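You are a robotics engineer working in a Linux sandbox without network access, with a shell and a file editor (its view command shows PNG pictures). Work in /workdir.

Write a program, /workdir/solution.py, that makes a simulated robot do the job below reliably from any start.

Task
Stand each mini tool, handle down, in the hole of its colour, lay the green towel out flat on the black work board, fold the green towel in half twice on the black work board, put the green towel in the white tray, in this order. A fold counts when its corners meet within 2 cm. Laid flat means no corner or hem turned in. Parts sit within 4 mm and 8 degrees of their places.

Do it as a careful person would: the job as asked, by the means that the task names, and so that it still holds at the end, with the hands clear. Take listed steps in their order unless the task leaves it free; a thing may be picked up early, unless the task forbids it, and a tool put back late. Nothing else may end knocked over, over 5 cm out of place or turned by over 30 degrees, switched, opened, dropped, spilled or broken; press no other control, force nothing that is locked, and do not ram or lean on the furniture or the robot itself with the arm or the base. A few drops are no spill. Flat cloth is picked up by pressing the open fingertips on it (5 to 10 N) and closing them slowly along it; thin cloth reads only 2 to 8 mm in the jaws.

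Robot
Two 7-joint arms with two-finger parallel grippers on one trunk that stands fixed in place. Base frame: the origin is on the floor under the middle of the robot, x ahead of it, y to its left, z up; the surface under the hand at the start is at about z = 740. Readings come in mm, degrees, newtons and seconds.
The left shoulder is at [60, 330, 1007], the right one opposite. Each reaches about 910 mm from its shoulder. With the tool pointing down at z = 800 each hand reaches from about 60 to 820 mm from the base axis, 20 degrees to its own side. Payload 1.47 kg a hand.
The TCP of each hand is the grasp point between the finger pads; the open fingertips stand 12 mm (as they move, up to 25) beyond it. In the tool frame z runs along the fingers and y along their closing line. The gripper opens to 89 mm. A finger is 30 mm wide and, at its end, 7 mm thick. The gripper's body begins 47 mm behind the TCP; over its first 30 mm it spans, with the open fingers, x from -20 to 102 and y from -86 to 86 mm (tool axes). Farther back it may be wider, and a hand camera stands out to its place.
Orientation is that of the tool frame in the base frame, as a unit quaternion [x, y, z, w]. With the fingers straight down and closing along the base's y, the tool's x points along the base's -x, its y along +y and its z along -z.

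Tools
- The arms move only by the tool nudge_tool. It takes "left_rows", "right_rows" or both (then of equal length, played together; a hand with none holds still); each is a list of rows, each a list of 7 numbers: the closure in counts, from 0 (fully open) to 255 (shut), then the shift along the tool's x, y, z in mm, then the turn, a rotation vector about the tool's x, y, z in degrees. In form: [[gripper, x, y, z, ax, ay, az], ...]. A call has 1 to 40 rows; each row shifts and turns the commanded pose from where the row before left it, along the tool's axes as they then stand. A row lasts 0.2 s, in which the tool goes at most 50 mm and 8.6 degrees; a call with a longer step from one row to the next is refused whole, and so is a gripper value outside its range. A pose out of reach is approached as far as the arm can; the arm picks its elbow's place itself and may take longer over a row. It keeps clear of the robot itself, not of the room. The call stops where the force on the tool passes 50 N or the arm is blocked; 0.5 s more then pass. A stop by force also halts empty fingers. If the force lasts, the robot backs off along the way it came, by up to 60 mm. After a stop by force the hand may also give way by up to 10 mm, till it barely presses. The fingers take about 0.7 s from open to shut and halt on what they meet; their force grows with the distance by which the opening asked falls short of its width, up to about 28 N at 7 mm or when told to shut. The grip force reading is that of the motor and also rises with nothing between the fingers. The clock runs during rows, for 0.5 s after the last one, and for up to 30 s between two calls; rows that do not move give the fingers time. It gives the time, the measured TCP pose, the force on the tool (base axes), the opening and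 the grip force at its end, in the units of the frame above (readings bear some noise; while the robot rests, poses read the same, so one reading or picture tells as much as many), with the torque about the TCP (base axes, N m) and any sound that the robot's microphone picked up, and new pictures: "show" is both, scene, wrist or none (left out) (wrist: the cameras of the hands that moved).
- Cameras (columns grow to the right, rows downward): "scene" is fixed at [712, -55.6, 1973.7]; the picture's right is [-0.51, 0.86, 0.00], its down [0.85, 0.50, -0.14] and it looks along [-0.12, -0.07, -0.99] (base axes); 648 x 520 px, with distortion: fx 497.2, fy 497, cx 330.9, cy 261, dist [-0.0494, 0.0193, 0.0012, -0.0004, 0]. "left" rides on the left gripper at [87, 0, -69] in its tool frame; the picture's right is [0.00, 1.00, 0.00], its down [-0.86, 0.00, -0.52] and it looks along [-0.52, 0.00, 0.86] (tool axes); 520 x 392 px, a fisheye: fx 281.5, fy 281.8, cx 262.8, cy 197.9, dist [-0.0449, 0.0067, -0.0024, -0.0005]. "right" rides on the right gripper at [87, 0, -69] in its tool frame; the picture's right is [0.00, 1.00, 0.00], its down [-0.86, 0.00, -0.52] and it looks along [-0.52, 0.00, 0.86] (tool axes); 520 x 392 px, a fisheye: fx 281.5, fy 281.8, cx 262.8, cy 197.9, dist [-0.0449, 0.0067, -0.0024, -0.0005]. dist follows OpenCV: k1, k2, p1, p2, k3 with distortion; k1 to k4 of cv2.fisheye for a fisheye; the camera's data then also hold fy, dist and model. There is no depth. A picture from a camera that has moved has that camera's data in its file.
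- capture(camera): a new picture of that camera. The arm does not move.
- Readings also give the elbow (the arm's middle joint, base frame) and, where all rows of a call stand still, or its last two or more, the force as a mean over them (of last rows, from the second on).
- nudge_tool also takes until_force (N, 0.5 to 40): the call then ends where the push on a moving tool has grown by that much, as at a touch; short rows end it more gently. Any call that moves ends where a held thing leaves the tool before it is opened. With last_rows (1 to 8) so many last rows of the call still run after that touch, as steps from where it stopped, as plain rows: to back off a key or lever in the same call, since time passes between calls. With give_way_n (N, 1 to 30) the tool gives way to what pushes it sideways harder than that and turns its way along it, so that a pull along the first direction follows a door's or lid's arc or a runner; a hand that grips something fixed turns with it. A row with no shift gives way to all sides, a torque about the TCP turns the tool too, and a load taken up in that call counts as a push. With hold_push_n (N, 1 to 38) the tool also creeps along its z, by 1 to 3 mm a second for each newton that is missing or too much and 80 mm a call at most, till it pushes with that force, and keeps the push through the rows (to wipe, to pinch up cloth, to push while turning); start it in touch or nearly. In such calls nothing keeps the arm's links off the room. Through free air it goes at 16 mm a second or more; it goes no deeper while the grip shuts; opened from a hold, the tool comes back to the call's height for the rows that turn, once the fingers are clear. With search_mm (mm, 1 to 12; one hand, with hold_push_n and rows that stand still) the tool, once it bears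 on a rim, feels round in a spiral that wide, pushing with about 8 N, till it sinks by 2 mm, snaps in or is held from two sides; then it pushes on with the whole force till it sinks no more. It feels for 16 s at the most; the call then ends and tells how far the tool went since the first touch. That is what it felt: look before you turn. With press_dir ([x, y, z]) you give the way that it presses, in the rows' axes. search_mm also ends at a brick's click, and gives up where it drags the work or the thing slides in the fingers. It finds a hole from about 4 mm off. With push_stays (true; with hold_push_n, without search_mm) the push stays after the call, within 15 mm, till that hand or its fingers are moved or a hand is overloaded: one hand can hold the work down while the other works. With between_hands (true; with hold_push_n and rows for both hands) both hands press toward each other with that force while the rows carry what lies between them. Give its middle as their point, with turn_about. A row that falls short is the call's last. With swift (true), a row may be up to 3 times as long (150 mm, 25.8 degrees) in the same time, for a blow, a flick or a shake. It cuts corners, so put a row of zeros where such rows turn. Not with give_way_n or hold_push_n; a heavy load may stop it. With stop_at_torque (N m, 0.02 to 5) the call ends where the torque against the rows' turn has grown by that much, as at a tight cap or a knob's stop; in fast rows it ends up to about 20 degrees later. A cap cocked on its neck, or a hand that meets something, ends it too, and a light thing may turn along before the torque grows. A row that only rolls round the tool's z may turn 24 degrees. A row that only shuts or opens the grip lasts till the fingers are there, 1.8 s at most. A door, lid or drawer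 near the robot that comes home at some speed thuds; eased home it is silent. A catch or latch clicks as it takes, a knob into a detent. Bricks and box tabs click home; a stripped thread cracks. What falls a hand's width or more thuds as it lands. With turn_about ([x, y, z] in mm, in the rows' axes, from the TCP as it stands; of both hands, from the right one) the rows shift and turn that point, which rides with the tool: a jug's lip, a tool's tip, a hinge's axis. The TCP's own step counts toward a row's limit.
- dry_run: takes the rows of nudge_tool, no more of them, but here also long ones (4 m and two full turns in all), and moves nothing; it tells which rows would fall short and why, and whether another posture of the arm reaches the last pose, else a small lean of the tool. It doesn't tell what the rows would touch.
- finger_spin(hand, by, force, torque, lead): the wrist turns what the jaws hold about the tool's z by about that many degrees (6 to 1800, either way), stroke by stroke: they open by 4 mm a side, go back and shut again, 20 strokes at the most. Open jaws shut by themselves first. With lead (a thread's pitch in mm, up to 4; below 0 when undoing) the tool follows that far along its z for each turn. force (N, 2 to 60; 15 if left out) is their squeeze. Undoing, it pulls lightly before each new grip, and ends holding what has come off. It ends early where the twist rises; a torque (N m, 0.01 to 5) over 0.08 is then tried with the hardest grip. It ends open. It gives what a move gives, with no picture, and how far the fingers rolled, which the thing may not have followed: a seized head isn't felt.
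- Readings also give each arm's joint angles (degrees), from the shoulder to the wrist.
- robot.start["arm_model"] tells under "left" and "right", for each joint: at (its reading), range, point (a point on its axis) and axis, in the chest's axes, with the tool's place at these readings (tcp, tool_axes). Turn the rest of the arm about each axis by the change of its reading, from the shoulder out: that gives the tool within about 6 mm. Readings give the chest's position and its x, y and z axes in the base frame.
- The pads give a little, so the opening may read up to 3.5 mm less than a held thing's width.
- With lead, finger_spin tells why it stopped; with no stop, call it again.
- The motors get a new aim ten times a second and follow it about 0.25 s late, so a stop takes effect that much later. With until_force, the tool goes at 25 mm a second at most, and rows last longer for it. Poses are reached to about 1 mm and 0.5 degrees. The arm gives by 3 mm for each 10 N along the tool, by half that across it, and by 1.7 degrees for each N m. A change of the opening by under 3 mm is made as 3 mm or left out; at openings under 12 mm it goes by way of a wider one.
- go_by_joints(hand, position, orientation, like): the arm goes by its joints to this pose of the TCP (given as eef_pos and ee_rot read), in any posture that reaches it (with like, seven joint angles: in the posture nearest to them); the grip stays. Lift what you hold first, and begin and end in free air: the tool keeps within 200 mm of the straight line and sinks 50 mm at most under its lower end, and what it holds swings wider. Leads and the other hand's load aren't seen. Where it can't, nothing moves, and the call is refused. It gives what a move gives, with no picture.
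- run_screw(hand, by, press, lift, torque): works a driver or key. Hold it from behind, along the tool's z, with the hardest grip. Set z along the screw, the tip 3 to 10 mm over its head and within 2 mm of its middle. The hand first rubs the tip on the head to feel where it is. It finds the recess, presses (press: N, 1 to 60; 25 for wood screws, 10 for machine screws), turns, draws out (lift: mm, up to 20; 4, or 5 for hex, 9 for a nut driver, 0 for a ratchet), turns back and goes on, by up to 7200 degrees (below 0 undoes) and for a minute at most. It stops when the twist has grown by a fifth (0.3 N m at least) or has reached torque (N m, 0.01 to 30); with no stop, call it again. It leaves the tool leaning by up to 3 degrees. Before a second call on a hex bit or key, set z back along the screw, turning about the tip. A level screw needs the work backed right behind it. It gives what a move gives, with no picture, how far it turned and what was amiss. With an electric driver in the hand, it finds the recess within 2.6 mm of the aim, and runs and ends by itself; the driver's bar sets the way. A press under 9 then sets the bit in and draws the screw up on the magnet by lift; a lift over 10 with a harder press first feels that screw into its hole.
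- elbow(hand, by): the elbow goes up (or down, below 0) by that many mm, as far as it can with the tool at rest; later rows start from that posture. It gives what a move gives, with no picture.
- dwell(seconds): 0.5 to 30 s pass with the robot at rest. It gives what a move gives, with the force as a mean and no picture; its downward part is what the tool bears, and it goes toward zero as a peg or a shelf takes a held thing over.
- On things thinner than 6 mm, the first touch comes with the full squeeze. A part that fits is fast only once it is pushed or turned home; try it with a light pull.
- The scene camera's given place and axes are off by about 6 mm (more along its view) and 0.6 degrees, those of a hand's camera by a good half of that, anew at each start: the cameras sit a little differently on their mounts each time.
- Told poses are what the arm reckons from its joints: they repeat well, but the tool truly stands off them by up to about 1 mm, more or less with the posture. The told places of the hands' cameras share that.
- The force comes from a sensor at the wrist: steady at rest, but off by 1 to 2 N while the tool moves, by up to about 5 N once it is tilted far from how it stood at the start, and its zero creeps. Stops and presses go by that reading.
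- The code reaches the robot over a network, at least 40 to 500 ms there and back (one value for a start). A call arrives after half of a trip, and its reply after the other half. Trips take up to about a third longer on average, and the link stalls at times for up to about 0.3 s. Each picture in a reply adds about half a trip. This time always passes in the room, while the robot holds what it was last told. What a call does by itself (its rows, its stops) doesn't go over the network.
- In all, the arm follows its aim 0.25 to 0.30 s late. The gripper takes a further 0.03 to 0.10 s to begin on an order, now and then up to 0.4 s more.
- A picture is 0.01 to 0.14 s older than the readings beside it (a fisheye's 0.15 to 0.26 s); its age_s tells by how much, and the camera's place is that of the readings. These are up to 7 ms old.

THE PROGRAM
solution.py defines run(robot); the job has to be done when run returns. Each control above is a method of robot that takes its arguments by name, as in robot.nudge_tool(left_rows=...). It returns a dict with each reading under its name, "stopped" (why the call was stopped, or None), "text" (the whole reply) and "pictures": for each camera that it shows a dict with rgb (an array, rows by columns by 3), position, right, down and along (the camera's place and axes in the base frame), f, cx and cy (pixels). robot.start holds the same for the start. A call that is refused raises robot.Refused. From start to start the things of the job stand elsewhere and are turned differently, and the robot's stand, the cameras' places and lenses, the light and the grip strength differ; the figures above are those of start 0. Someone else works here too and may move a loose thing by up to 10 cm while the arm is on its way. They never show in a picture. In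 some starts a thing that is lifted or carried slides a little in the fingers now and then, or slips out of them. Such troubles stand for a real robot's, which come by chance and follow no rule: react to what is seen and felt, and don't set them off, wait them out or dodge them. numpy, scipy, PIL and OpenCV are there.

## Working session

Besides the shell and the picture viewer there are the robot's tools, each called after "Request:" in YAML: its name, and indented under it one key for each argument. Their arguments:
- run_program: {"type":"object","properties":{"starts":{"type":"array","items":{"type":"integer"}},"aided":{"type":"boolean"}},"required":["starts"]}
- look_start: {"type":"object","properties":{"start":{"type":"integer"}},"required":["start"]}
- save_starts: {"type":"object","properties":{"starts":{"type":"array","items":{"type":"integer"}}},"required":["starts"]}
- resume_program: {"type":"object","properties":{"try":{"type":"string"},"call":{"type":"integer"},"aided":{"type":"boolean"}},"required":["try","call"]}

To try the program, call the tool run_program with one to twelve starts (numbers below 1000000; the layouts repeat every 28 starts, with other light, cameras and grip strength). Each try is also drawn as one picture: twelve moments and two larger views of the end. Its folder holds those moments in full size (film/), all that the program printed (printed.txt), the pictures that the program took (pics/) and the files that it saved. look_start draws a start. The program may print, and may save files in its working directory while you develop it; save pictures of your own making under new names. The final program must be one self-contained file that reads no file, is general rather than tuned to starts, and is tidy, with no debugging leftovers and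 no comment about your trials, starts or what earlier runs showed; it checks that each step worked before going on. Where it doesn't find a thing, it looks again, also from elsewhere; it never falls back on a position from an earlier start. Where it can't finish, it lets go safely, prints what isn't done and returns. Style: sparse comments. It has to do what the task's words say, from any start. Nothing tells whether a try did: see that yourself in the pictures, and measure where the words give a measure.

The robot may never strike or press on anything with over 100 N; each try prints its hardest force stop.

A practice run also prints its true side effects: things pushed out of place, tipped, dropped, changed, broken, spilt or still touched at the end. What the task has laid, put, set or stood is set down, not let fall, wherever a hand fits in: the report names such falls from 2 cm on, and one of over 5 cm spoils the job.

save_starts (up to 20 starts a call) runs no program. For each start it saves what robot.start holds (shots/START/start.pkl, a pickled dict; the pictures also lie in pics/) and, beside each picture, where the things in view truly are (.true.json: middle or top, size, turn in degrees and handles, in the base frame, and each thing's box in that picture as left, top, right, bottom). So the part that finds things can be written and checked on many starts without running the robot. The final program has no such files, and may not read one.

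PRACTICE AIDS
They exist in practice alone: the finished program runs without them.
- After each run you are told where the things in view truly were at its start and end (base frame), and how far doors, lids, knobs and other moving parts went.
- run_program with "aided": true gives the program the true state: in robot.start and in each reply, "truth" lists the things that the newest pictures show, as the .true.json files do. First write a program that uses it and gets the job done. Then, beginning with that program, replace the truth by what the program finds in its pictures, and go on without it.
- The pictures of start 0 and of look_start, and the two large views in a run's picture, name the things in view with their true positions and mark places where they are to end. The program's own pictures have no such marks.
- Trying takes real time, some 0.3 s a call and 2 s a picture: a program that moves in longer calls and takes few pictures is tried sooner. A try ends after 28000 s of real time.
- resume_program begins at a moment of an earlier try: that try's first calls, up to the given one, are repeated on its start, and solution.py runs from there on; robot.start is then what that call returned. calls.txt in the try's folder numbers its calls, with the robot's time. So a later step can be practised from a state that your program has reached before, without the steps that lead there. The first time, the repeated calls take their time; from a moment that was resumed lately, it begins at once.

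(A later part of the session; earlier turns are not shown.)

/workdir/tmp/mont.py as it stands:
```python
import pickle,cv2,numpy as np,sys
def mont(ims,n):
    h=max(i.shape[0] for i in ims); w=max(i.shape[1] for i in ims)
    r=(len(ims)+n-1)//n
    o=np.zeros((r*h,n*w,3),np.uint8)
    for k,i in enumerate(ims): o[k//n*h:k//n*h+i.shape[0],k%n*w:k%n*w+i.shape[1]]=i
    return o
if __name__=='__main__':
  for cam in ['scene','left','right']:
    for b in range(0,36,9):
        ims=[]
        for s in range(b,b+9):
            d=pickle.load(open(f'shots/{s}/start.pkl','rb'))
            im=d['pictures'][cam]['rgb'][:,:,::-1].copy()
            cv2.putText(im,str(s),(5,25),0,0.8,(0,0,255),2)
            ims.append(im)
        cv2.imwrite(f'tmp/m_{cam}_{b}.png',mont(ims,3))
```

```bash
cd /workdir; cat src/see_towel.py; cat src/tools.py; cat src/mkx.py; cat dev/sheet.py dev/zoom.py dev/off.py
```

```text
TOWEL = np.array([423.0, 300.0])
TRAY_HALF, TRAY_RIM, TRAY_FLOOR = np.array([140.0, 110.0]), BOARD + 30, BOARD + 4


def green(rgb):
    """Over 1 on green cloth, passing 1 at its edge."""
    r, g, b = np.moveaxis(cv2.GaussianBlur(rgb.astype(np.float32), (0, 0), 0.8), -1, 0)
    over_red, over_blue = (g - r) / (g + r + 10), (g - b) / (g + b + 10)
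    hue = (over_red + 0.6 * over_blue > 0.085) & (over_red > -0.005) & (over_blue > 0.05)
    chroma = np.where(hue, g - 0.62 * r - 0.38 * b, 0)
    return chroma / (0.45 * cv2.dilate(chroma, np.ones((5, 5), np.uint8)) + 1)


class Outline:
    """A towel's edge. `u` runs away from the robot; corners: near left, near right, far right, far left."""

    def __init__(self, points, area, whole):
        self.points, self.area, self.whole = points, area, whole
        angle = cv2.minAreaRect(points[:, :2].astype(np.float32))[2]
        u = turn(Z, (angle + 45) % 90 - 45) @ X
        v = np.cross(Z, u)
        c = self.corners = np.array([points[np.argmax(points @ d)] for d in (v - u, -u - v, u - v, u + v)])
        self.u = unit(c[2] + c[3] - c[0] - c[1] + np.cross(c[0] + c[3] - c[1] - c[2], Z))
        self.v = np.cross(Z, self.u)
        self.centre = c.mean(0)
        self.lengths = np.array([(c[3] - c[0]) @ self.u, (c[2] - c[1]) @ self.u])
        self.widths = np.array([(c[0] - c[1]) @ self.v, (c[3] - c[2]) @ self.v])

    def edge(self, start, direction, half=25):
        """Where the line from `start` leaves the cloth."""
        offsets = self.points - start
        along = offsets[(abs(offsets @ np.cross(Z, direction)) < half) & (offsets @ direction > 0)] @ direction
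        if not len(along):
            raise Trouble("the towel's edge is not in sight")
        return start + direction * np.median(along)


def find_towel(cam, around, half=420, z=BOARD + 2):
    grid = Grid(at_height(around, z), half, half, 1)
    seen = cam.sees(grid.points)
    mask = ((cam.sample(grid.points, green(cam.rgb)) > 1) & seen).astype(np.uint8)
    count, labels, stats, _ = cv2.connectedComponentsWithStats(cv2.morphologyEx(mask, cv2.MORPH_OPEN, np.ones((9, 9))))
    if count < 2 or stats[1:, 4].max() < 4000:
        return None
    mask &= cv2.dilate((labels == 1 + stats[1:, 4].argmax()).astype(np.uint8), np.ones((13, 13)))
    cells = max(cv2.findContours(mask, cv2.RETR_EXTERNAL, cv2.CHAIN_APPROX_NONE)[0], key=cv2.contourArea)
    free = cv2.erode(seen.astype(np.uint8), np.ones((5, 5)), borderValue=0)[cells[:, 0, 1], cells[:, 0, 0]]
    return Outline(grid.point(cells[:, 0]), cv2.contourArea(cells), free.mean() > 0.99)


def find_board_edge(cam, y):
    """The x at which the light table gives way to the dark board, or None."""
    grid = Grid([480, y, BOARD], 130, 400, 2)
    light = np.log(cam.sample(grid.points).astype(np.float32).min(-1) + 10)
    bare = cam.sees(grid.points) & (cam.sample(grid.points, green(cam.rgb)) < 0.3)
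    profile = (np.clip(light[:-3] - light[3:], 0, 0.7) * bare[:-3] * bare[3:]).sum(1)
    if profile.max() < 15:
        return None
    rows = np.arange(len(profile))
    near = abs(rows - profile.argmax()) < 4
    return float(grid.point([0, np.average(rows[near], weights=profile[near] ** 2) + 1.5])[0])


def find_tray(cam, around, half=330):
    """The tray's middle and the direction of its long side, or None."""
    best = (0, None, None)
    for angle in range(-42, 43, 3):
        grid = Grid(at_height(around, TRAY_RIM), half, half, 2, turn(Z, angle) @ X)
        light = np.log(cam.sample(grid.points).astype(np.float32).min(-1) + 10)
        seen = cam.sees(grid.points)
        a, b = (TRAY_HALF / grid.step).astype(int)
        sides = []
        for axis, offset, length in ((0, a, b), (1, b, a)):
            rise = np.clip(np.roll(light, -2, axis) - np.roll(light, 2, axis), -0.6, 0.6)
            rise = cv2.blur(rise * seen, (2 * length - 15, 1) if axis == 0 else (1, 2 * length - 15))
            sides += [np.roll(rise, offset, axis), -np.roll(rise, -offset, axis)]
        _, score, _, cell = cv2.minMaxLoc(cv2.GaussianBlur(np.mean(sides, axis=0), (0, 0), 1))
        if score > best[0]:
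            best = (score, grid.point(cell), grid.u)
    return best[1:] if best[0] > 0.27 else None


GRIP_AT = 62  # from the handle's end
TOOL_OPENING = 30


def park(bot, h):
    side = 1 if h == "left" else -1
    p, R = bot.pose(h)
    if p[2] < 940:
        bot.go({h: [(at_height(p, 950), R)]})
    bot.fly(h, (np.array([400.0, 380 * side, 1020]), frame(-Y * side)), width=FULL_OPEN)


class Tools:
    """Stands the tools in the block with the left hand."""

    def __init__(self, bot):
        self.bot, self.block, self.colours = bot, None, None
        self.lying, self.standing, self.drift = {}, set(), np.zeros(3)

    def view(self, target, height, side=-Y, hand="left"):
        return self.bot.fly(hand, self.bot.viewpoint(hand, target, height, side), width=FULL_OPEN)

    def survey(self):
        """Finds the block and its colours, and sets both hand cameras right by its rings."""
        bot = self.bot
        for x, y in ((600, 100), (600, 280), (600, -100), (480, 100), (720, 100)):
            block = find_block(self.view(np.array([x, y, BOARD]), 380), [x, y], 330)
            if block:
                break
        else:
            raise Trouble("the tool block is not in sight")
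        views, centre = [], block.centre
        cam = self.view(centre + Y * 45, 270)
        block = find_block(cam, centre, 260)
        if not block or len(block.rings) < 8:
            raise Trouble("not all holes are in sight")
        self.colours = np.array([block.rings[k][1] for k in range(8)])
        overview = cam

        def add(hand, cam):
            seen = find_block(cam, block.centre, 260, self.colours)
            if seen and norm(seen.centre - block.centre) > 18:
                raise Trouble("the block has been moved")
            if seen:
                views.append((hand, cam, seen))

        add("left", cam)
        add("left", self.view(block.centre, 230, X))
        add("left", bot.fly("left", (block.centre + [-30, 150, 130], frame(Z, [0.2, -1, -0.25]))))
        park(bot, "left")
        for side in (Y, X):
            add("right", self.view(block.centre - Y * 40, 260, side, "right"))
        park(bot, "right")
        bot.mount_error.update(calibrate(views)[0])
        self.block = calibrate(views)[1]
        overview = overview.corrected(bot.mount_error["left"])
        self.lying = {k: find_handle(overview, self.colours, k, self.block.centre + Y * 100, 280) for k in range(8)}

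    def track_block(self, cam):
        """Follows the block if it has been moved; False if the picture doesn't show it."""
        seen = find_block(cam, self.block.centre, 260, self.colours)
        if seen and max(norm(ring - self.block.holes[k]) for k, (ring, _) in seen.rings.items()) > 4:
            self.block, self.drift = seen, np.zeros(3)
        return seen is not None

    def search(self, k):
        for dx, dy, side in ((0, 110, -Y), (-120, 200, -Y), (0, -90, -Y), (130, 150, X), (-180, 0, X), (0, 0, Y)):
            target = at_height(self.block.centre + [dx, dy, 0], BOARD)
            cam = self.view(target, 340, side)
            self.track_block(cam)
            found = find_handle(cam, self.colours, k, target, 340)
            if found:
                return found
        raise Trouble("a tool is not in sight")

    def grasp_pose(self, middle, axis):
        """Fingertips down beside the handle, leaning about it as little as the reach allows."""
        spot = middle + axis * (GRIP_AT - HANDLE_LENGTH / 2)
        outward = np.sign(np.cross(axis, -Z) @ (spot - self.bot.arms["left"].shoulder))
        for lean in range(0, 26, 2):
            R = turn(axis, lean * outward) @ frame(axis, axis * -0.05 - Z)
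            lowest = (TOOL_OPENING / 2 + 5) * math.sin(math.radians(lean)) + 0.8
            p = spot - R[:, 2] * (finger_reach(TOOL_OPENING) + (HANDLE_RADIUS - lowest) / R[2, 2])
            if self.bot.posture("left", (p + Z * 80, R)) is not None:
                return p, R
        raise Trouble("a tool is out of reach")

    def hover(self, pose):
        """Brings the hand over a lying tool, clear of those that stand, and looks."""
        bot, (p, R) = self.bot, pose
        goal = (p + Z * 80 - flat(R[:, 0]) * 22, R)
        trace, miss = bot.arms["left"].follow(bot.joints("left"), [goal])
        beside = [self.side() @ (point - self.block.centre) > 62 for point in
                  (goal[0], goal[0] + R @ CAMERA, bot.pose("left")[0])]
        if miss > 1 or abs(trace[-1] - bot.posture("left", goal)).max() > 50 or not all(beside):
            here, S = bot.pose("left")
            if here[2] < 940:
                bot.go({"left": [(at_height(here, 950), S)]})
            high = at_height(goal[0], CRUISE)
            while bot.posture("left", (high, R)) is None and high[0] > 300:
                high = high - X * 25
            bot.fly("left", (high, R))
            bot.move({"left": [(at_height(goal[0], 900), R)]})
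        bot.move({"left": [goal]}, width={"left": TOOL_OPENING}, look=True)
        return bot.pictures["left"]

    def side(self):
        """Across the block, toward the left arm's side."""
        across = self.block.R[:, 1]
        return across * np.sign(across @ (self.bot.arms["left"].shoulder - self.block.centre + Y * 600))

    def pick(self, k):
        """Grips tool `k`; returns its handle's end and its axis in the hand's frame, and the grasp pose."""
        bot = self.bot
        for _ in range(4):
            expected = self.lying[k] or self.search(k)
            cam = self.hover(self.grasp_pose(*expected))
            self.lying[k] = found = find_handle(cam, self.colours, k, expected[0], 150)
            if found and norm(found[0] - expected[0]) < 15 and abs(found[1] @ expected[1]) > 0.96:
                break
        else:
            raise Trouble("a tool can't be made out")
        middle, axis = found[0], found[1] * np.sign(found[1] @ expected[1])
        p, R = self.grasp_pose(middle, axis)
        bot.move({"left": [(p + Z * 50, R), (p + Z * 20, R)]}, step=30)
        down = R.T @ -Z
        rows = [bot.row(TOOL_OPENING, down * step) for step in (5, 5, 4, 2, *[1.2] * 7, -0.7)]
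        bot.play({"left": rows + [bot.row(14), bot.row(0), bot.row(0)]}, until_force=2.5, last_rows=4)
        bot.asked["left"] = 0
        q, S = bot.pose("left")
        if not 12 < bot.width("left") < 17 or abs(q[2] - p[2]) > 6:
            self.let_go()
            raise Trouble("the grasp missed")
        grip = Z * (middle[2] - q[2]) / S[2, 2]
        along = unit(S.T @ axis * [1, 0, 1])
        return grip - along * ((q + S @ grip - middle) @ axis + HANDLE_LENGTH / 2), along, (q, S)

    def let_go(self):
        self.bot.shift({"left": Z}, 2, width=TOOL_OPENING, rest=2)
        self.bot.shift({"left": Z * 70}, 3)

    def upright(self, k, end, along, height, back=0):
        """The pose that holds the tool upright, its end `height` over its hole."""
        toward = turn(Z, 10) @ -self.side()
        R = frame(Z, toward) @ np.array([along, Y, np.cross(along, Y)])
        return self.block.holes[k] + self.drift + Z * height + self.side() * back - R @ end, R

    def stand(self, k):
        bot = self.bot
        end, along, (p, R) = self.pick(k)
        self.lying[k] = None
        sight = self.upright(k, end, along, 40, 110)
        bot.move({"left": [(p + Z * 25, R), (at_height(p, sight[0][2]), blend((p, R), sight, 2)[0][1]), sight]},
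                 step=35, look=True)
        self.track_block(bot.pictures["left"])
        bot.move({"left": [self.upright(k, end, along, 35, 10), self.upright(k, end, along, 12)]}, step=30)

        def tip():
            q, S = bot.pose("left")
            return q + S @ end

        bot.shift({"left": -Z * (12 + HOLE_DEPTH + 6)}, 20, until_force=4)
        if BLOCK_TOP - tip()[2] < HOLE_DEPTH - 6:
            bot.play({"left": [bot.row(0)] * 3}, hold_push_n=6, search_mm=8,
                     press_dir=[float(c) for c in bot.pose("left")[1].T @ -Z])
            if BLOCK_TOP - tip()[2] < HOLE_DEPTH / 2:
                bot.move({"left": [self.upright(k, end, along, 40), sight, (p + Z * 60, R), (p + Z * 12, R)]}, step=30)
                bot.shift({"left": -Z * 13}, 7, until_force=3)
                self.let_go()
                raise Trouble("a tool didn't go into its hole")
            self.drift = flat(tip() - self.block.holes[k]) * 0.7
        bot.shift({"left": Z}, 2, width=26, rest=2)
        q, S = bot.pose("left")
        away = -flat(S[:, 2])
        bot.move({"left": [(q + away * 45 + Z * 3, S), (q + away * 105 + Z * 45, S)]}, step=28, look=True)
        if not self.stands(bot.pictures["left"], k):
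            raise Trouble("a tool isn't in its hole")
        self.standing.add(k)

    def stands(self, cam, k):
        points = self.block.holes[k] + Z * np.arange(12.0, 44, 2)[:, None, None] + np.arange(-2.0, 3)[:, None] * cam.R[:, 0]
        colour = np.median(cam.sample(points).reshape(-1, 3), axis=0)
        gaps = [float(tint_gap(colour, c, 0.7)) for c in self.colours]
        return gaps[k] < min(0.08, min(gaps) + 0.02)

    def run(self):
        attempt(self.survey, 3)
        for k in sorted(range(8), key=lambda k: (round(self.side() @ self.block.R @ HOLES[k]), -self.block.holes[k][0])):
            attempt(lambda: self.stand(k), 4)
        park(self.bot, "left")


def attempt(step, times):
    for left in reversed(range(times)):
        try:
            return step()
        except Trouble as trouble:
            if not left:
                raise
            print("Trying again:", trouble)
import sys,json
V={int(k):v for k,v in json.load(open(sys.argv[1])).items()}
S=json.load(open('/workdir/src/S.json'))
for k in V: V[k]['s']=S[str(k%28)]
src=''.join(open('/workdir/src/'+f).read() for f in sys.argv[2:])
src+=f'''
VARIANTS={V}
_run=run
def run(robot):
    try: _run(robot)
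    except Exception:
        import traceback; log(traceback.format_exc()[-700:]); print('CRASH')
'''
open('/workdir/solution.py','w').write(src); compile(src,'s','exec'); print('built',list(V))
import sys,glob,cv2,os
sys.path.insert(0,'/workdir/tmp')
from mont import mont
run=glob.glob('/workdir/runs/'+sys.argv[1]+'*')[0]
pats=sys.argv[2].split(',') if len(sys.argv)>2 else ['*']
fs=[]
for p in pats:
    if '-' in p:
        a,b=p.split('-'); fs+=[f for f in sorted(glob.glob(run+'/pics/*.png')) if int(a)<=int(os.path.basename(f).split('_')[0])<=int(b)]
    else: fs+=sorted(glob.glob(run+'/pics/'+p+'*.png'))
ims=[]
sc=float(sys.argv[4]) if len(sys.argv)>4 else 1
for f in fs:
    im=cv2.imread(f)
    if 'scene' in f: im=cv2.resize(im,(489,392),interpolation=cv2.INTER_AREA)
    im=cv2.resize(im,None,fx=sc,fy=sc,interpolation=cv2.INTER_AREA if sc<1 else cv2.INTER_CUBIC)
    cv2.putText(im,os.path.basename(f)[:-4],(5,20),0,.6,(0,0,255),2); ims.append(im)
cv2.imwrite('/workdir/tmp/s.png',mont(ims,int(sys.argv[3]) if len(sys.argv)>3 else 3))
import sys,glob,cv2,os
sys.path.insert(0,'/workdir/tmp')
from mont import mont
run=glob.glob('/workdir/runs/'+sys.argv[1]+'*')[0]
a,b=map(int,sys.argv[2].split('-')); cols=int(sys.argv[3]); pat=sys.argv[4] if len(sys.argv)>4 else ''
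r=int(sys.argv[5]) if len(sys.argv)>5 else 70
ims=[]
for f in sorted(glob.glob(run+'/pics/*.png')):
    n=os.path.basename(f)
    if a<=int(n.split('_')[0])<=b and 'scene' not in n and pat in n:
        im=cv2.imread(f)[240-r*3//4-10:240+r*3//4-10,262-r:262+r]; im=cv2.resize(im,(360,270),interpolation=cv2.INTER_CUBIC)
        im=(255*(im/255.)**.7).astype('uint8')
        cv2.putText(im,n[:-4],(5,20),0,.6,(0,0,255),2); ims.append(im)
cv2.imwrite('/workdir/tmp/s.png',mont(ims,cols))
import sys,json,glob,pickle,time,os
import numpy as np, cv2
np.set_printoptions(precision=1,suppress=True,linewidth=170)
def load(*files):
    g={}
    exec(''.join(open('/workdir/src/'+f).read() for f in files),g); return g
def pic(path):
    path=path.replace('.png','')
    j=json.load(open(path+'.json')); j['rgb']=cv2.imread(path+'.png')[...,::-1].copy(); return j
S=json.load(open('/workdir/src/S.json'))
```

```bash
cd /workdir; cat runs/033_start85/log.txt; cat runs/033_start90/log.txt; ls runs/033_start85 runs/033_start85/pics | head -150 | tr '\n' ' '
```

```text
{'f': 24, 's': 0}
survey t 38.4 [640.3  93.6 789. ] 0.07 true [640.0, 93.0, 769.0] 0.0 err [ 1.3 -1.   3.1 -0.1  0.2 -0.2] [-1.3  0.8 -7.8  0.  -0.1 -0.2] missing []
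  look t 46.3 centre [ 720.5 -173.4] yaw -1.6 [419.3 419.2] [299.1 296.1] area 0.990 true [[512, -18], [506, -318], [929, -331], [934, -31]] err [0.3 1.1]
  tray [ 626.5 -459.4] 0 true [625.0, -460.0, 764.0] edge 446.3820171982186
 SLIDE [-56.   33.9] turn 2 to [ 664.5 -139.5]
  look t 76.1 centre [ 667.  -140.6] yaw -0.4 [419. 419.] [296. 297.] area 0.986 true [[455, 10], [456, -289], [878, -294], [877, 6]] err [0.5 1.1]
  raised l p[670.4 -17.1 790. ] F[ 0.1 -1.   0. ] w2.4 g28 | r p[ 668.3 -275.   792.4] F[ 0.5  1.3 -0.1] w2.4 g28
  up t 93.3 true [[481, 13, 750], [478, -287, 752], [858, -294, 750], [857, 6, 750]]
  over t 100.7 true [[364, 13, 755], [360, -286, 755], [368, -290, 756], [366, 8, 759]]
  laid t 106.9 true [[464, 12, 751], [463, -288, 754], [468, -291, 750], [473, 9, 750]]
  look t 116.0 centre [ 570.1 -142.5] yaw -1.4 [211.1 212.3] [299.  306.9] area 0.499 true [[464, 12], [463, -288], [468, -291], [473, 9]] err [103.1  -3. ]
GAP1 fold1 [9, -3] [5, -3]  real 491
  look t 134.1 centre [592.1 -92.4] yaw 1.5 [298.2 305.2] [210.8 211. ] area 0.495 true [[742, 19], [443, 8], [440, 2], [740, 10]] err [   0.9 -102.1]
  overhang [14.6 16.7] edge 446.2 t 134.1 true [[742, 19, 751], [443, 8, 754], [440, 2, 750], [740, 10, 750]]
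  look t 144.8 centre [587.4 -92.6] yaw 1.0 [298.1 307.1] [208.9 210. ] area 0.495 true [[738, 17], [440, 9], [437, 4], [736, 9]] err [  -0.4 -102.4]
  overhang [11.6 10.7] edge 446.4 t 144.8 true [[738, 17, 751], [440, 9, 754], [437, 4, 750], [736, 9, 750]]
  raised l p[463.2 -11.  800.9] F[ 0.  -0.1 -0.3] w2.7 g17 | r p[ 462.4 -175.4  802.4] F[ 0.3 -0.6  0.2] w2.7 g28
  up t 167.8 true [[739, 17, 751], [464, 6, 796], [463, 3, 792], [736, 9, 750]]
  raised {'left': array([605.7,   9. , 751. ]), 'right': array([ 610.9, -145.4,  751. ])} t 171.8 true [[600, 27, 751], [449, 5, 954], [448, 2, 950], [598, 18, 750]]
  laid t 178.0 true [[610, 26, 750], [601, 26, 779], [600, 24, 774], [605, 18, 750]]
  look t 192.4 centre [550.  -74.8] yaw 1.7 [155.8 160.1] [215.1 205.2] area 0.261 true [[609, 27], [625, 29], [616, 25], [605, 19]] err [-63.8 -99.8]
GAP2  MAX 22 rel [[4, 8, 1], [20, 10, 1], [11, 6, 4]] [155.8 160.1] [215.1 205.2]
  look t 213.3 centre [ 544.5 -176.5] yaw -1.1 [205.9 216. ] [157.2 161. ] area 0.265 true [[442, -114], [442, -98], [445, -108], [451, -119]] err [ 99.5 -66.8]
  overhang [16.2] edge 446.3 t 213.3 true [[442, -114, 751], [442, -98, 751], [445, -108, 754], [451, -119, 750]]
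  look t 225.5 centre [ 539.  -177.8] yaw -0.1 [206. 214.] [159. 162.] area 0.266 true [[436, -116], [435, -99], [438, -110], [445, -120]] err [100.5 -66.5]
  overhang [10.3] edge 446.2 t 225.5 true [[436, -116, 751], [435, -99, 751], [438, -110, 754], [445, -120, 750]]
  tray [ 626.5 -459.4] 0 true [625.0, -460.0, 764.0] edge 446.1886563193683
  raised l p[399.1 132.7 990.1] F[-0.1 -0.1 -0.2] w39.6 g0 | r p[ 464.5 -156.8  807.2] F[0.3 0.4 0.3] w3.6 g28
  up t 248.0 true [[449, -124, 788], [460, -103, 799], [471, -113, 801], [444, -126, 750]]
  over t 255.8 true [[735, -407, 1003], [749, -383, 1011], [754, -394, 1013], [745, -436, 817]]
  laid t 262.5 true [[532, -402, 759], [535, -384, 772], [549, -391, 778], [644, -469, 762]]
  look t 269.2 centre [ 621.8 -452.6] yaw -6.7 [192.6 216.8] [109.4 170. ] area 0.253 true [[530, -401], [526, -382], [531, -390], [644, -469]] err [ 64.  -42.1]
GAP3  MAX 146 rel [[-114, 68, -8], [-118, 87, -8], [-113, 79, -4]] [192.6 216.8] [109.4 170. ] t 269.2 real 1392
{'f': 20, 'te': 6, 's': 0}
survey t 37.9 [639.7  93.7 789. ] 0.10 true [640.0, 93.0, 769.0] 0.0 err [ 1.5 -0.5  1.9 -0.2 -0.4 -0.1] [ 1.3 -0.6 -2.  -0.1  0.1 -0.1] missing []
  look t 45.7 centre [ 664.  -172.5] yaw -2.7 [421.6 420.5] [298.2 297.3] area 1.001 true [[460, -11], [447, -311], [869, -333], [882, -33]] err [-0.5 -0.5]
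  tray [ 624.  -458.5] 0 true [625.0, -460.0, 764.0] edge 445.08943464845265
 SLIDE [ 8.6 33. ] turn 3 to [ 672.6 -139.5]
  look t 74.4 centre [ 675.7 -142. ] yaw 0.0 [419. 414.] [299. 299.] area 0.989 true [[465, 8], [470, -292], [885, -292], [887, 8]] err [-1. -0.]
  raised l p[678.1 -17.4 789.8] F[ 0.1  0.5 -0.3] w2.9 g17 | r p[ 677.  -276.2  791.5] F[ 0.3  0.3 -0.2] w2.4 g20
  up t 96.7 true [[490, 5, 750], [506, -295, 752], [862, -294, 750], [864, 7, 750]]
  over t 103.9 true [[365, 13, 754], [341, -284, 766], [365, -289, 758], [367, 11, 759]]
  laid t 109.9 true [[464, -2, 751], [492, -301, 754], [495, -303, 750], [470, -4, 750]]
  look t 120.0 centre [ 581.6 -144.2] yaw 4.7 [211.1 206. ] [302.4 290.9] area 0.487 true [[464, -1], [492, -301], [494, -303], [470, -4]] err [101.6   8. ]
GAP1 fold1 [6, -3] [2, -2]  real 532
  look t 137.1 centre [585.7 -91.5] yaw 1.0 [301.1 288. ] [205.1 211.9] area 0.487 true [[736, 17], [436, 10], [433, 8], [733, 11]] err [   1.2 -103. ]
  overhang [8.  8.1] edge 445.4 t 137.1 true [[736, 17, 751], [436, 10, 754], [433, 8, 750], [733, 11, 750]]
   stopped: stopped in row 8 (right hand): the force on the tool passed its limit at 53 N (the reading
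  raised l p[455.4  -9.  804.3] F[ 0.2 -0.1 -0.1] w3.3 g4 | r p[ 450.3 -169.8  803.5] F[-0.1  0.  -0.7] w2.0 g20
  up t 159.1 true [[733, 12, 751], [456, 6, 794], [455, 5, 789], [732, 6, 750]]
  raised {'left': array([601.4,   6. , 751. ]), 'right': array([ 603.3, -151.8,  751. ])} t 163.0 true [[597, 25, 751], [442, 5, 949], [441, 4, 945], [597, 19, 750]]
  laid t 168.9 true [[608, 24, 751], [600, 26, 773], [599, 25, 769], [608, 18, 750]]
  look t 182.5 centre [537.9 -75.7] yaw -2.6 [154.4 120.1] [219.3 214.9] area 0.255 true [[608, 24], [619, 26], [613, 25], [608, 18]] err [-74.1 -98.9]
GAP2  MAX 13 rel [[0, 6, 1], [11, 8, 3], [5, 7, 5]] [154.4 120.1] [219.3 214.9]
  look t 202.5 centre [ 549.7 -164.1] yaw 0.4 [215.9 221.2] [155. 117.] area 0.258 true [[446, -99], [443, -88], [443, -95], [452, -99]] err [103.7 -68.9]
  overhang [12.8] edge 446.1 t 202.5 true [[446, -99, 751], [443, -88, 753], [443, -95, 755], [452, -99, 750]]
  look t 212.2 centre [ 538.2 -158.4] yaw 4.4 [186.5 218.8] [154.1 151.6] area 0.265 true [[444, -99], [440, -88], [438, -96], [450, -100]] err [ 95.2 -62.6]
  overhang [9.6] edge 445.5 t 212.2 true [[444, -99, 751], [440, -88, 753], [438, -96, 755], [450, -100, 750]]
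  tray [ 624.  -458.5] 0 true [625.0, -460.0, 764.0] edge 445.5288344574501
  raised l p[399.  129.8 990.6] F[ 0.1  0.1 -0.4] w39.6 g0 | r p[ 459.8 -147.7  805. ] F[-0.1  0.6 -0.2] w2.0 g7
  up t 233.9 true [[449, -99, 751], [444, -88, 752], [453, -95, 790], [455, -99, 750]]
  over t 241.7 true [[602, -323, 750], [607, -296, 761], [759, -390, 996], [710, -384, 807]]
  laid t 248.0 true [[615, -302, 750], [618, -286, 752], [539, -387, 766], [645, -394, 766]]
  look t 257.7 centre [ 659.7 -379.5] yaw -7.0 [113.5 217. ] [186.1 167.4] area 0.263 true [[615, -302], [618, -286], [540, -390], [644, -394]] err [ 55.5 -36.5]
GAP3  MAX 130 rel [[-29, 92, -16], [-26, 108, -14], [-104, 4, -12]] [113.5 217. ] [186.1 167.4] t 257.7 real 1362
runs/033_start85: calls.txt film film.png log.txt pics printed.txt solution.py  runs/033_start85/pics: 000_left.json 000_left.png 000_right.json 000_right.png 000_scene.json 000_scene.png 003_left.json 003_left.png 004_left.json 004_left.png 005_left.json 005_left.png 007_left.json 007_left.png 010_left.json 010_left.png 013_right.json 013_right.png 014_right.json 014_right.png 019_right.json 019_right.png 020_right.json 020_right.png 022_right.json 022_right.png 023_right.json 023_right.png 025_right.json 025_right.png 037_right.json 037_right.png 047_left.json 047_left.png 047_right.json 047_right.png 050_left.json 050_left.png 050_right.json 050_right.png 051_left.json 051_left.png 051_right.json 051_right.png 057_right.json 057_right.png 065_right.json 065_right.png 072_right.json 072_right.png 084_left.json 084_left.png 084_right.json 084_right.png 085_left.json 085_left.png 085_right.json 085_right.png 087_left.json 087_left.png 087_right.json 087_right.png 089_left.json 089_left.png 089_right.json 089_right.png 092_right.json 092_right.png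 102_right.json 102_right.png 109_right.json 109_right.png 110_right.json 110_right.png 120_right.json 120_right.png 121_right.json 121_right.png 122_right.json 122_right.png 126_right.json 126_right.png 
```

```bash
cd /workdir; python3 dev/sheet.py 033_start85 84-126 4 0.75
```

```text
(no output)
```

View /workdir/tmp/s.png

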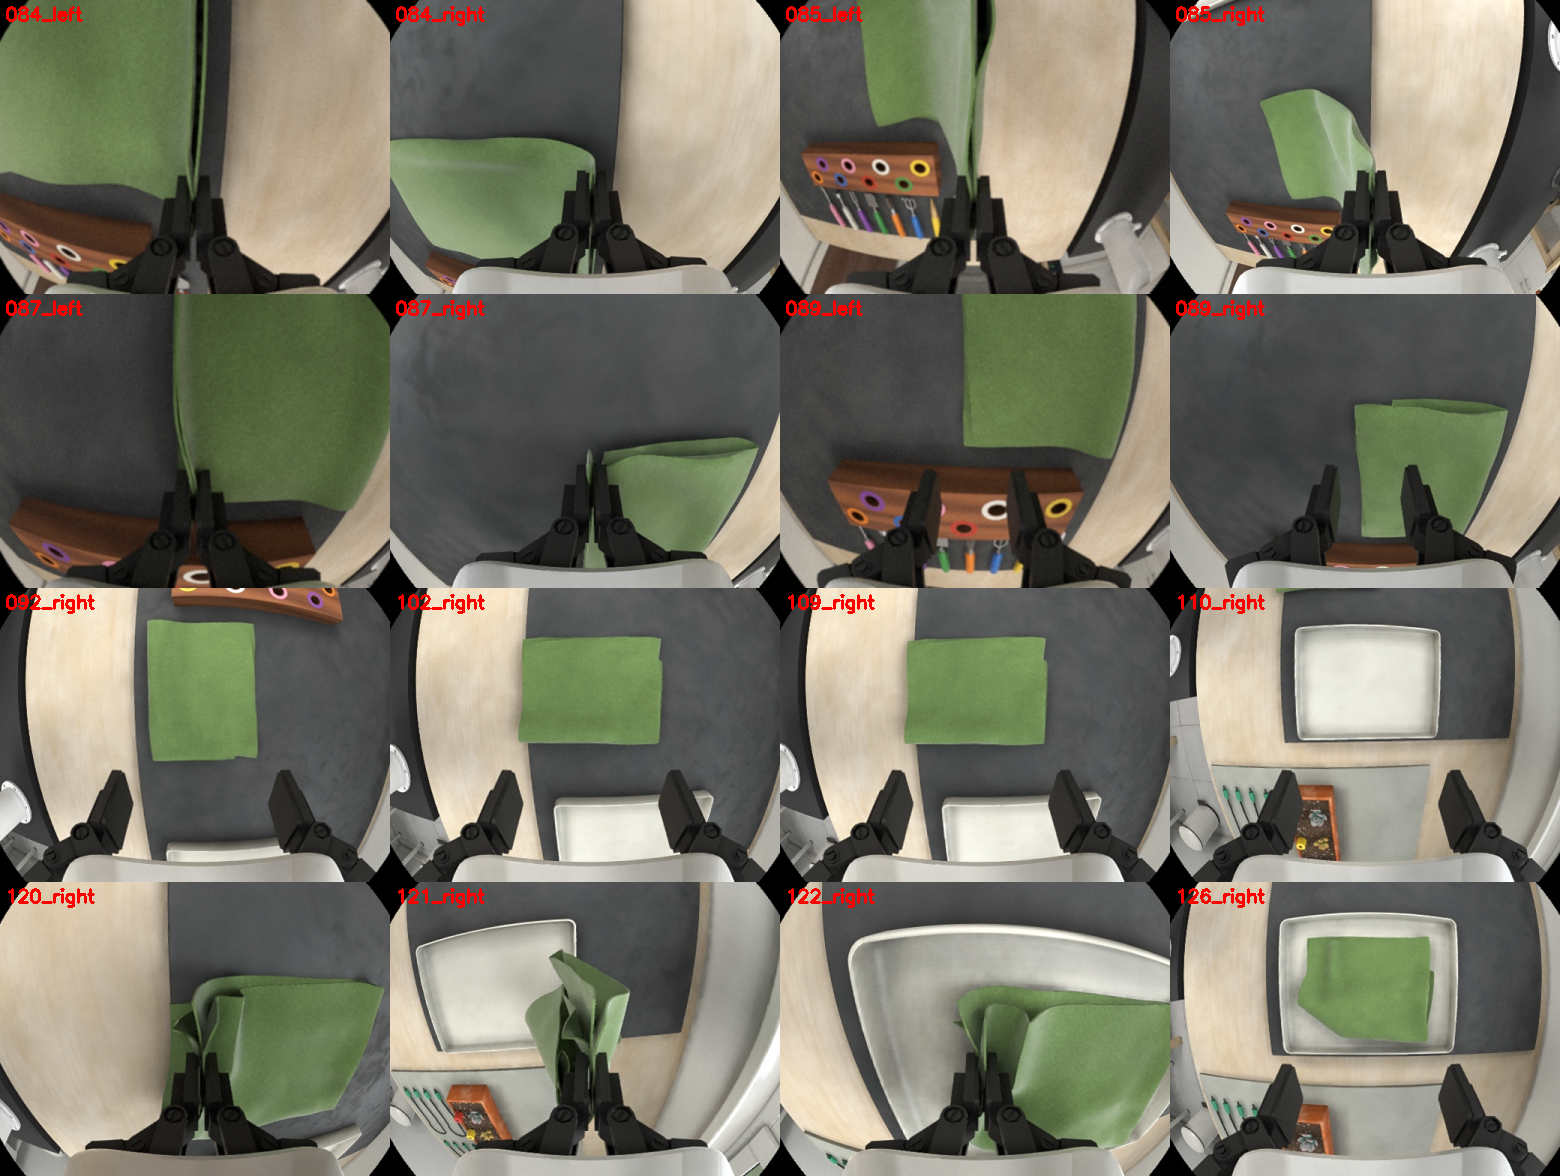

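View /workdir/runs/033_start88/film.png

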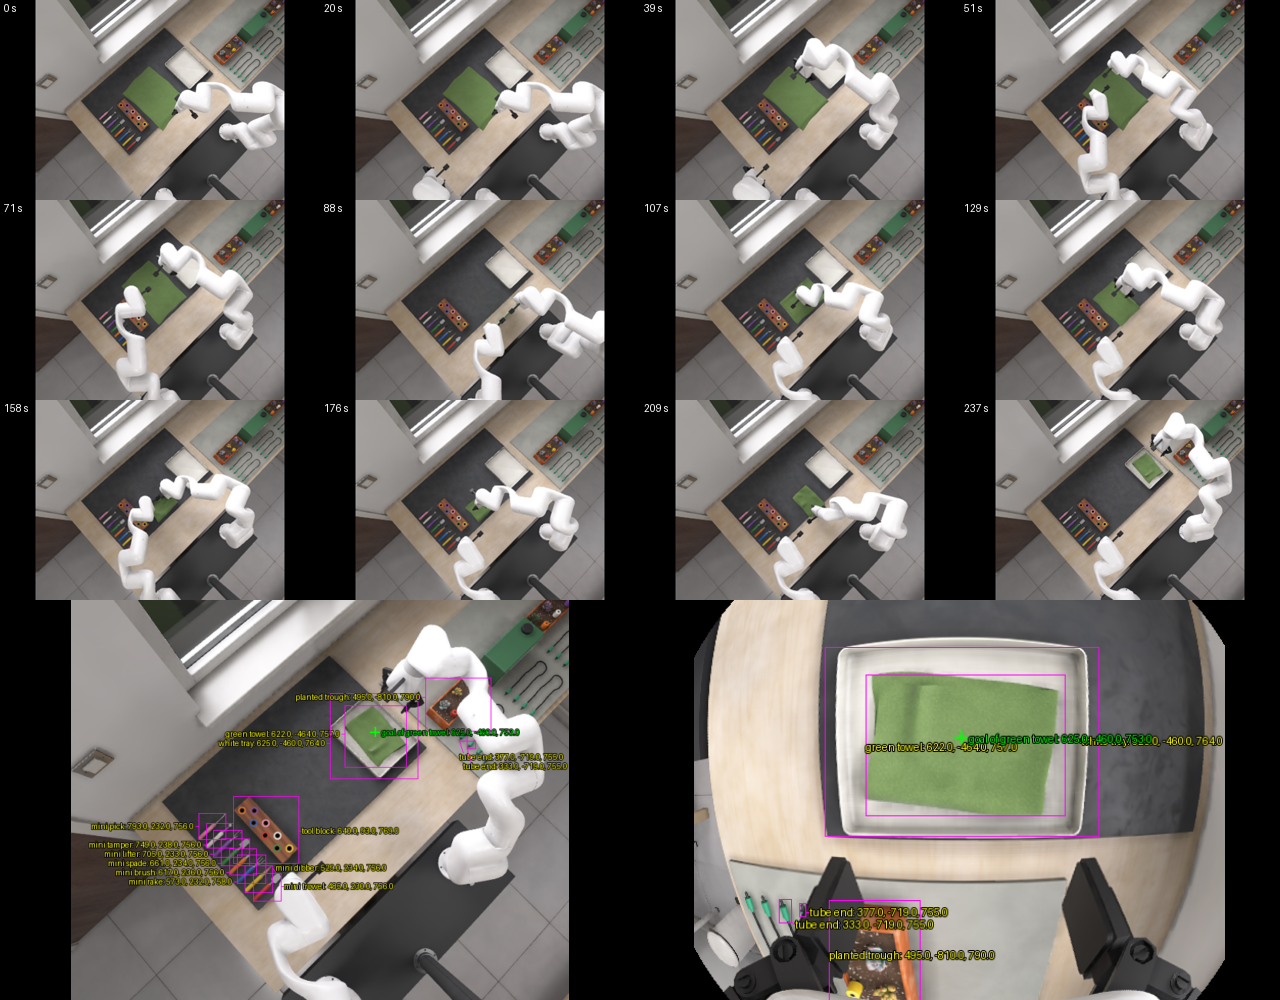

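```bash
cd /workdir; sed -n 60,85p runs/033_start90/calls.txt | cut -c1-260; cat runs/033_start90/printed.txt | tail -20; python3 dev/sheet.py 033_start90 57-90 4 0.75
```

```text
60 182.5 s nudge_tool
61 186.0 s nudge_tool
62 187.5 s nudge_tool
63 189.3 s nudge_tool
64 196.0 s nudge_tool
65 197.4 s nudge_tool
66 199.1 s nudge_tool
67 200.8 s go_by_joints
68 202.5 s nudge_tool
69 204.2 s nudge_tool
70 205.5 s nudge_tool
71 207.3 s nudge_tool
72 208.7 s nudge_tool
73 210.1 s nudge_tool
74 212.2 s nudge_tool
75 215.5 s nudge_tool
76 220.0 s nudge_tool
77 221.4 s nudge_tool
78 222.8 s nudge_tool
79 224.6 s nudge_tool
80 227.2 s nudge_tool
81 229.6 s nudge_tool
82 231.9 s nudge_tool
83 233.9 s nudge_tool
84 241.7 s nudge_tool
85 248.0 s nudge_tool
```

View /workdir/tmp/s.png

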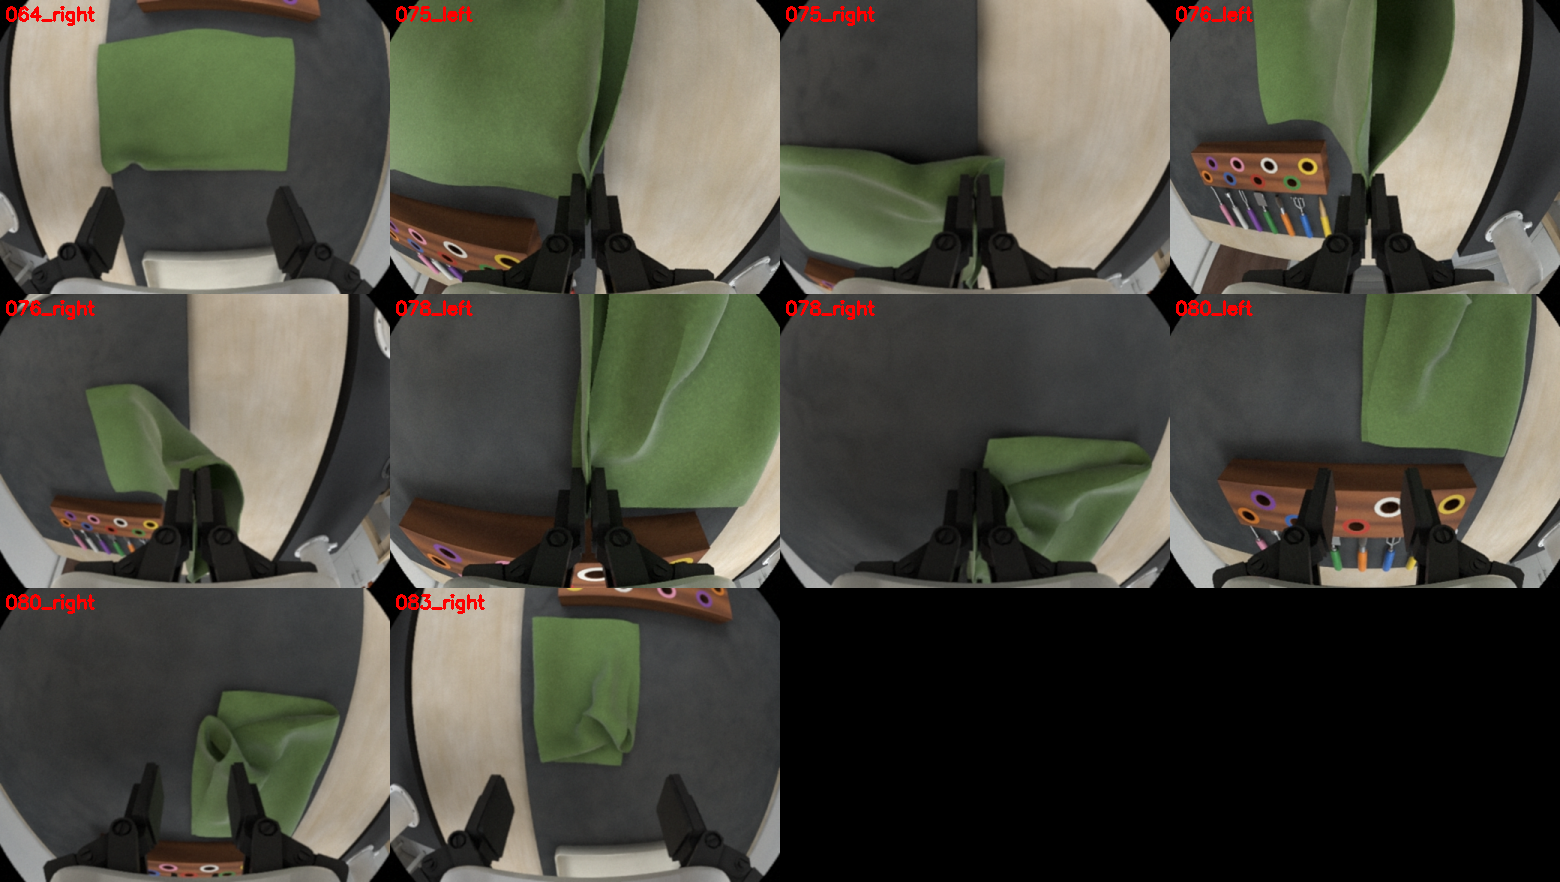

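```bash
cd /workdir; sed -n 44,58p runs/033_start90/calls.txt | cut -c1-260; echo; sed -n 50,66p runs/033_start85/calls.txt | cut -c1-260; python3 dev/sheet.py 033_start90 30-56 4 0.75; cat src/dbg_tools.py
```

```text
44 133.2 s nudge_tool
45 137.1 s nudge_tool
46 142.9 s nudge_tool
47 144.7 s nudge_tool
48 146.3 s nudge_tool
49 147.7 s nudge_tool
50 149.5 s nudge_tool
51 151.8 s nudge_tool
52 154.2 s nudge_tool
53 157.1 s nudge_tool
54 159.1 s nudge_tool
55 163.0 s nudge_tool
56 168.9 s nudge_tool
57 171.1 s nudge_tool
58 173.8 s nudge_tool

50 140.9 s nudge_tool
51 142.4 s nudge_tool
52 144.8 s nudge_tool
53 150.7 s nudge_tool
54 152.4 s nudge_tool
55 154.7 s nudge_tool
56 156.2 s nudge_tool
57 158.1 s nudge_tool
58 160.8 s nudge_tool
59 163.2 s nudge_tool
60 165.7 s nudge_tool
61 167.8 s nudge_tool
62 171.8 s nudge_tool
63 178.0 s nudge_tool
64 180.4 s nudge_tool
65 183.2 s nudge_tool
66 186.2 s nudge_tool

NAMES = ['mini ' + n for n in 'dibber spade tamper trowel pick rake lifter brush'.split()]
def tt(k):
    t = TRUTH.get(NAMES[k]); return (np.array(t['centre']), t['tilt'], t['yaw']) if t else None
wrap(Tools, 'survey', lambda s, r: log('survey t', s.bot.state['t'], s.block.centre, '%.2f' % heading(s.block.R[:, 0]), 'true', TRUTH.get('tool block', {}).get('centre'), TRUTH.get('tool block', {}).get('yaw'), 'err', s.bot.mount_error['left'], s.bot.mount_error['right'], 'missing', [k for k in range(8) if not s.lying[k]]))
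def _pk(s, r, k): s.held = r; log(' pick', k, 'end', r[0], 'w', s.bot.width('left'), 'q', s.bot.joints('left').round(), 'true', tt(k))
wrap(Tools, 'pick', _pk)
def _tb(s, r, cam):
    b = find_block(cam, s.block.centre, 260, s.colours); msg = ''
    if TRUTH and getattr(s, 'held', None) and s.bot.width('left') < 20:
        p, R = s.bot.pose('left'); t = min((TRUTH[n] for n in NAMES if n in TRUTH), key=lambda t: norm(t['centre'] - p))
        msg = 'inhand err %s tilt %s' % (np.array(t['centre']) - (p + R @ (s.held[0] + s.held[1] * t['size'][2] / 2)), t['tilt'])
    log('   track', None if b is None else ((b.centre - s.block.centre)[:2], len(b.rings)), msg)
wrap(Tools, 'track_block', _tb)
wrap(Tools, 'stand', lambda s, r, k: log('   stood', k, 'drift', s.drift[:2], 't', s.bot.state['t'], tt(k), 'real', int(time.time() - T0)))
```

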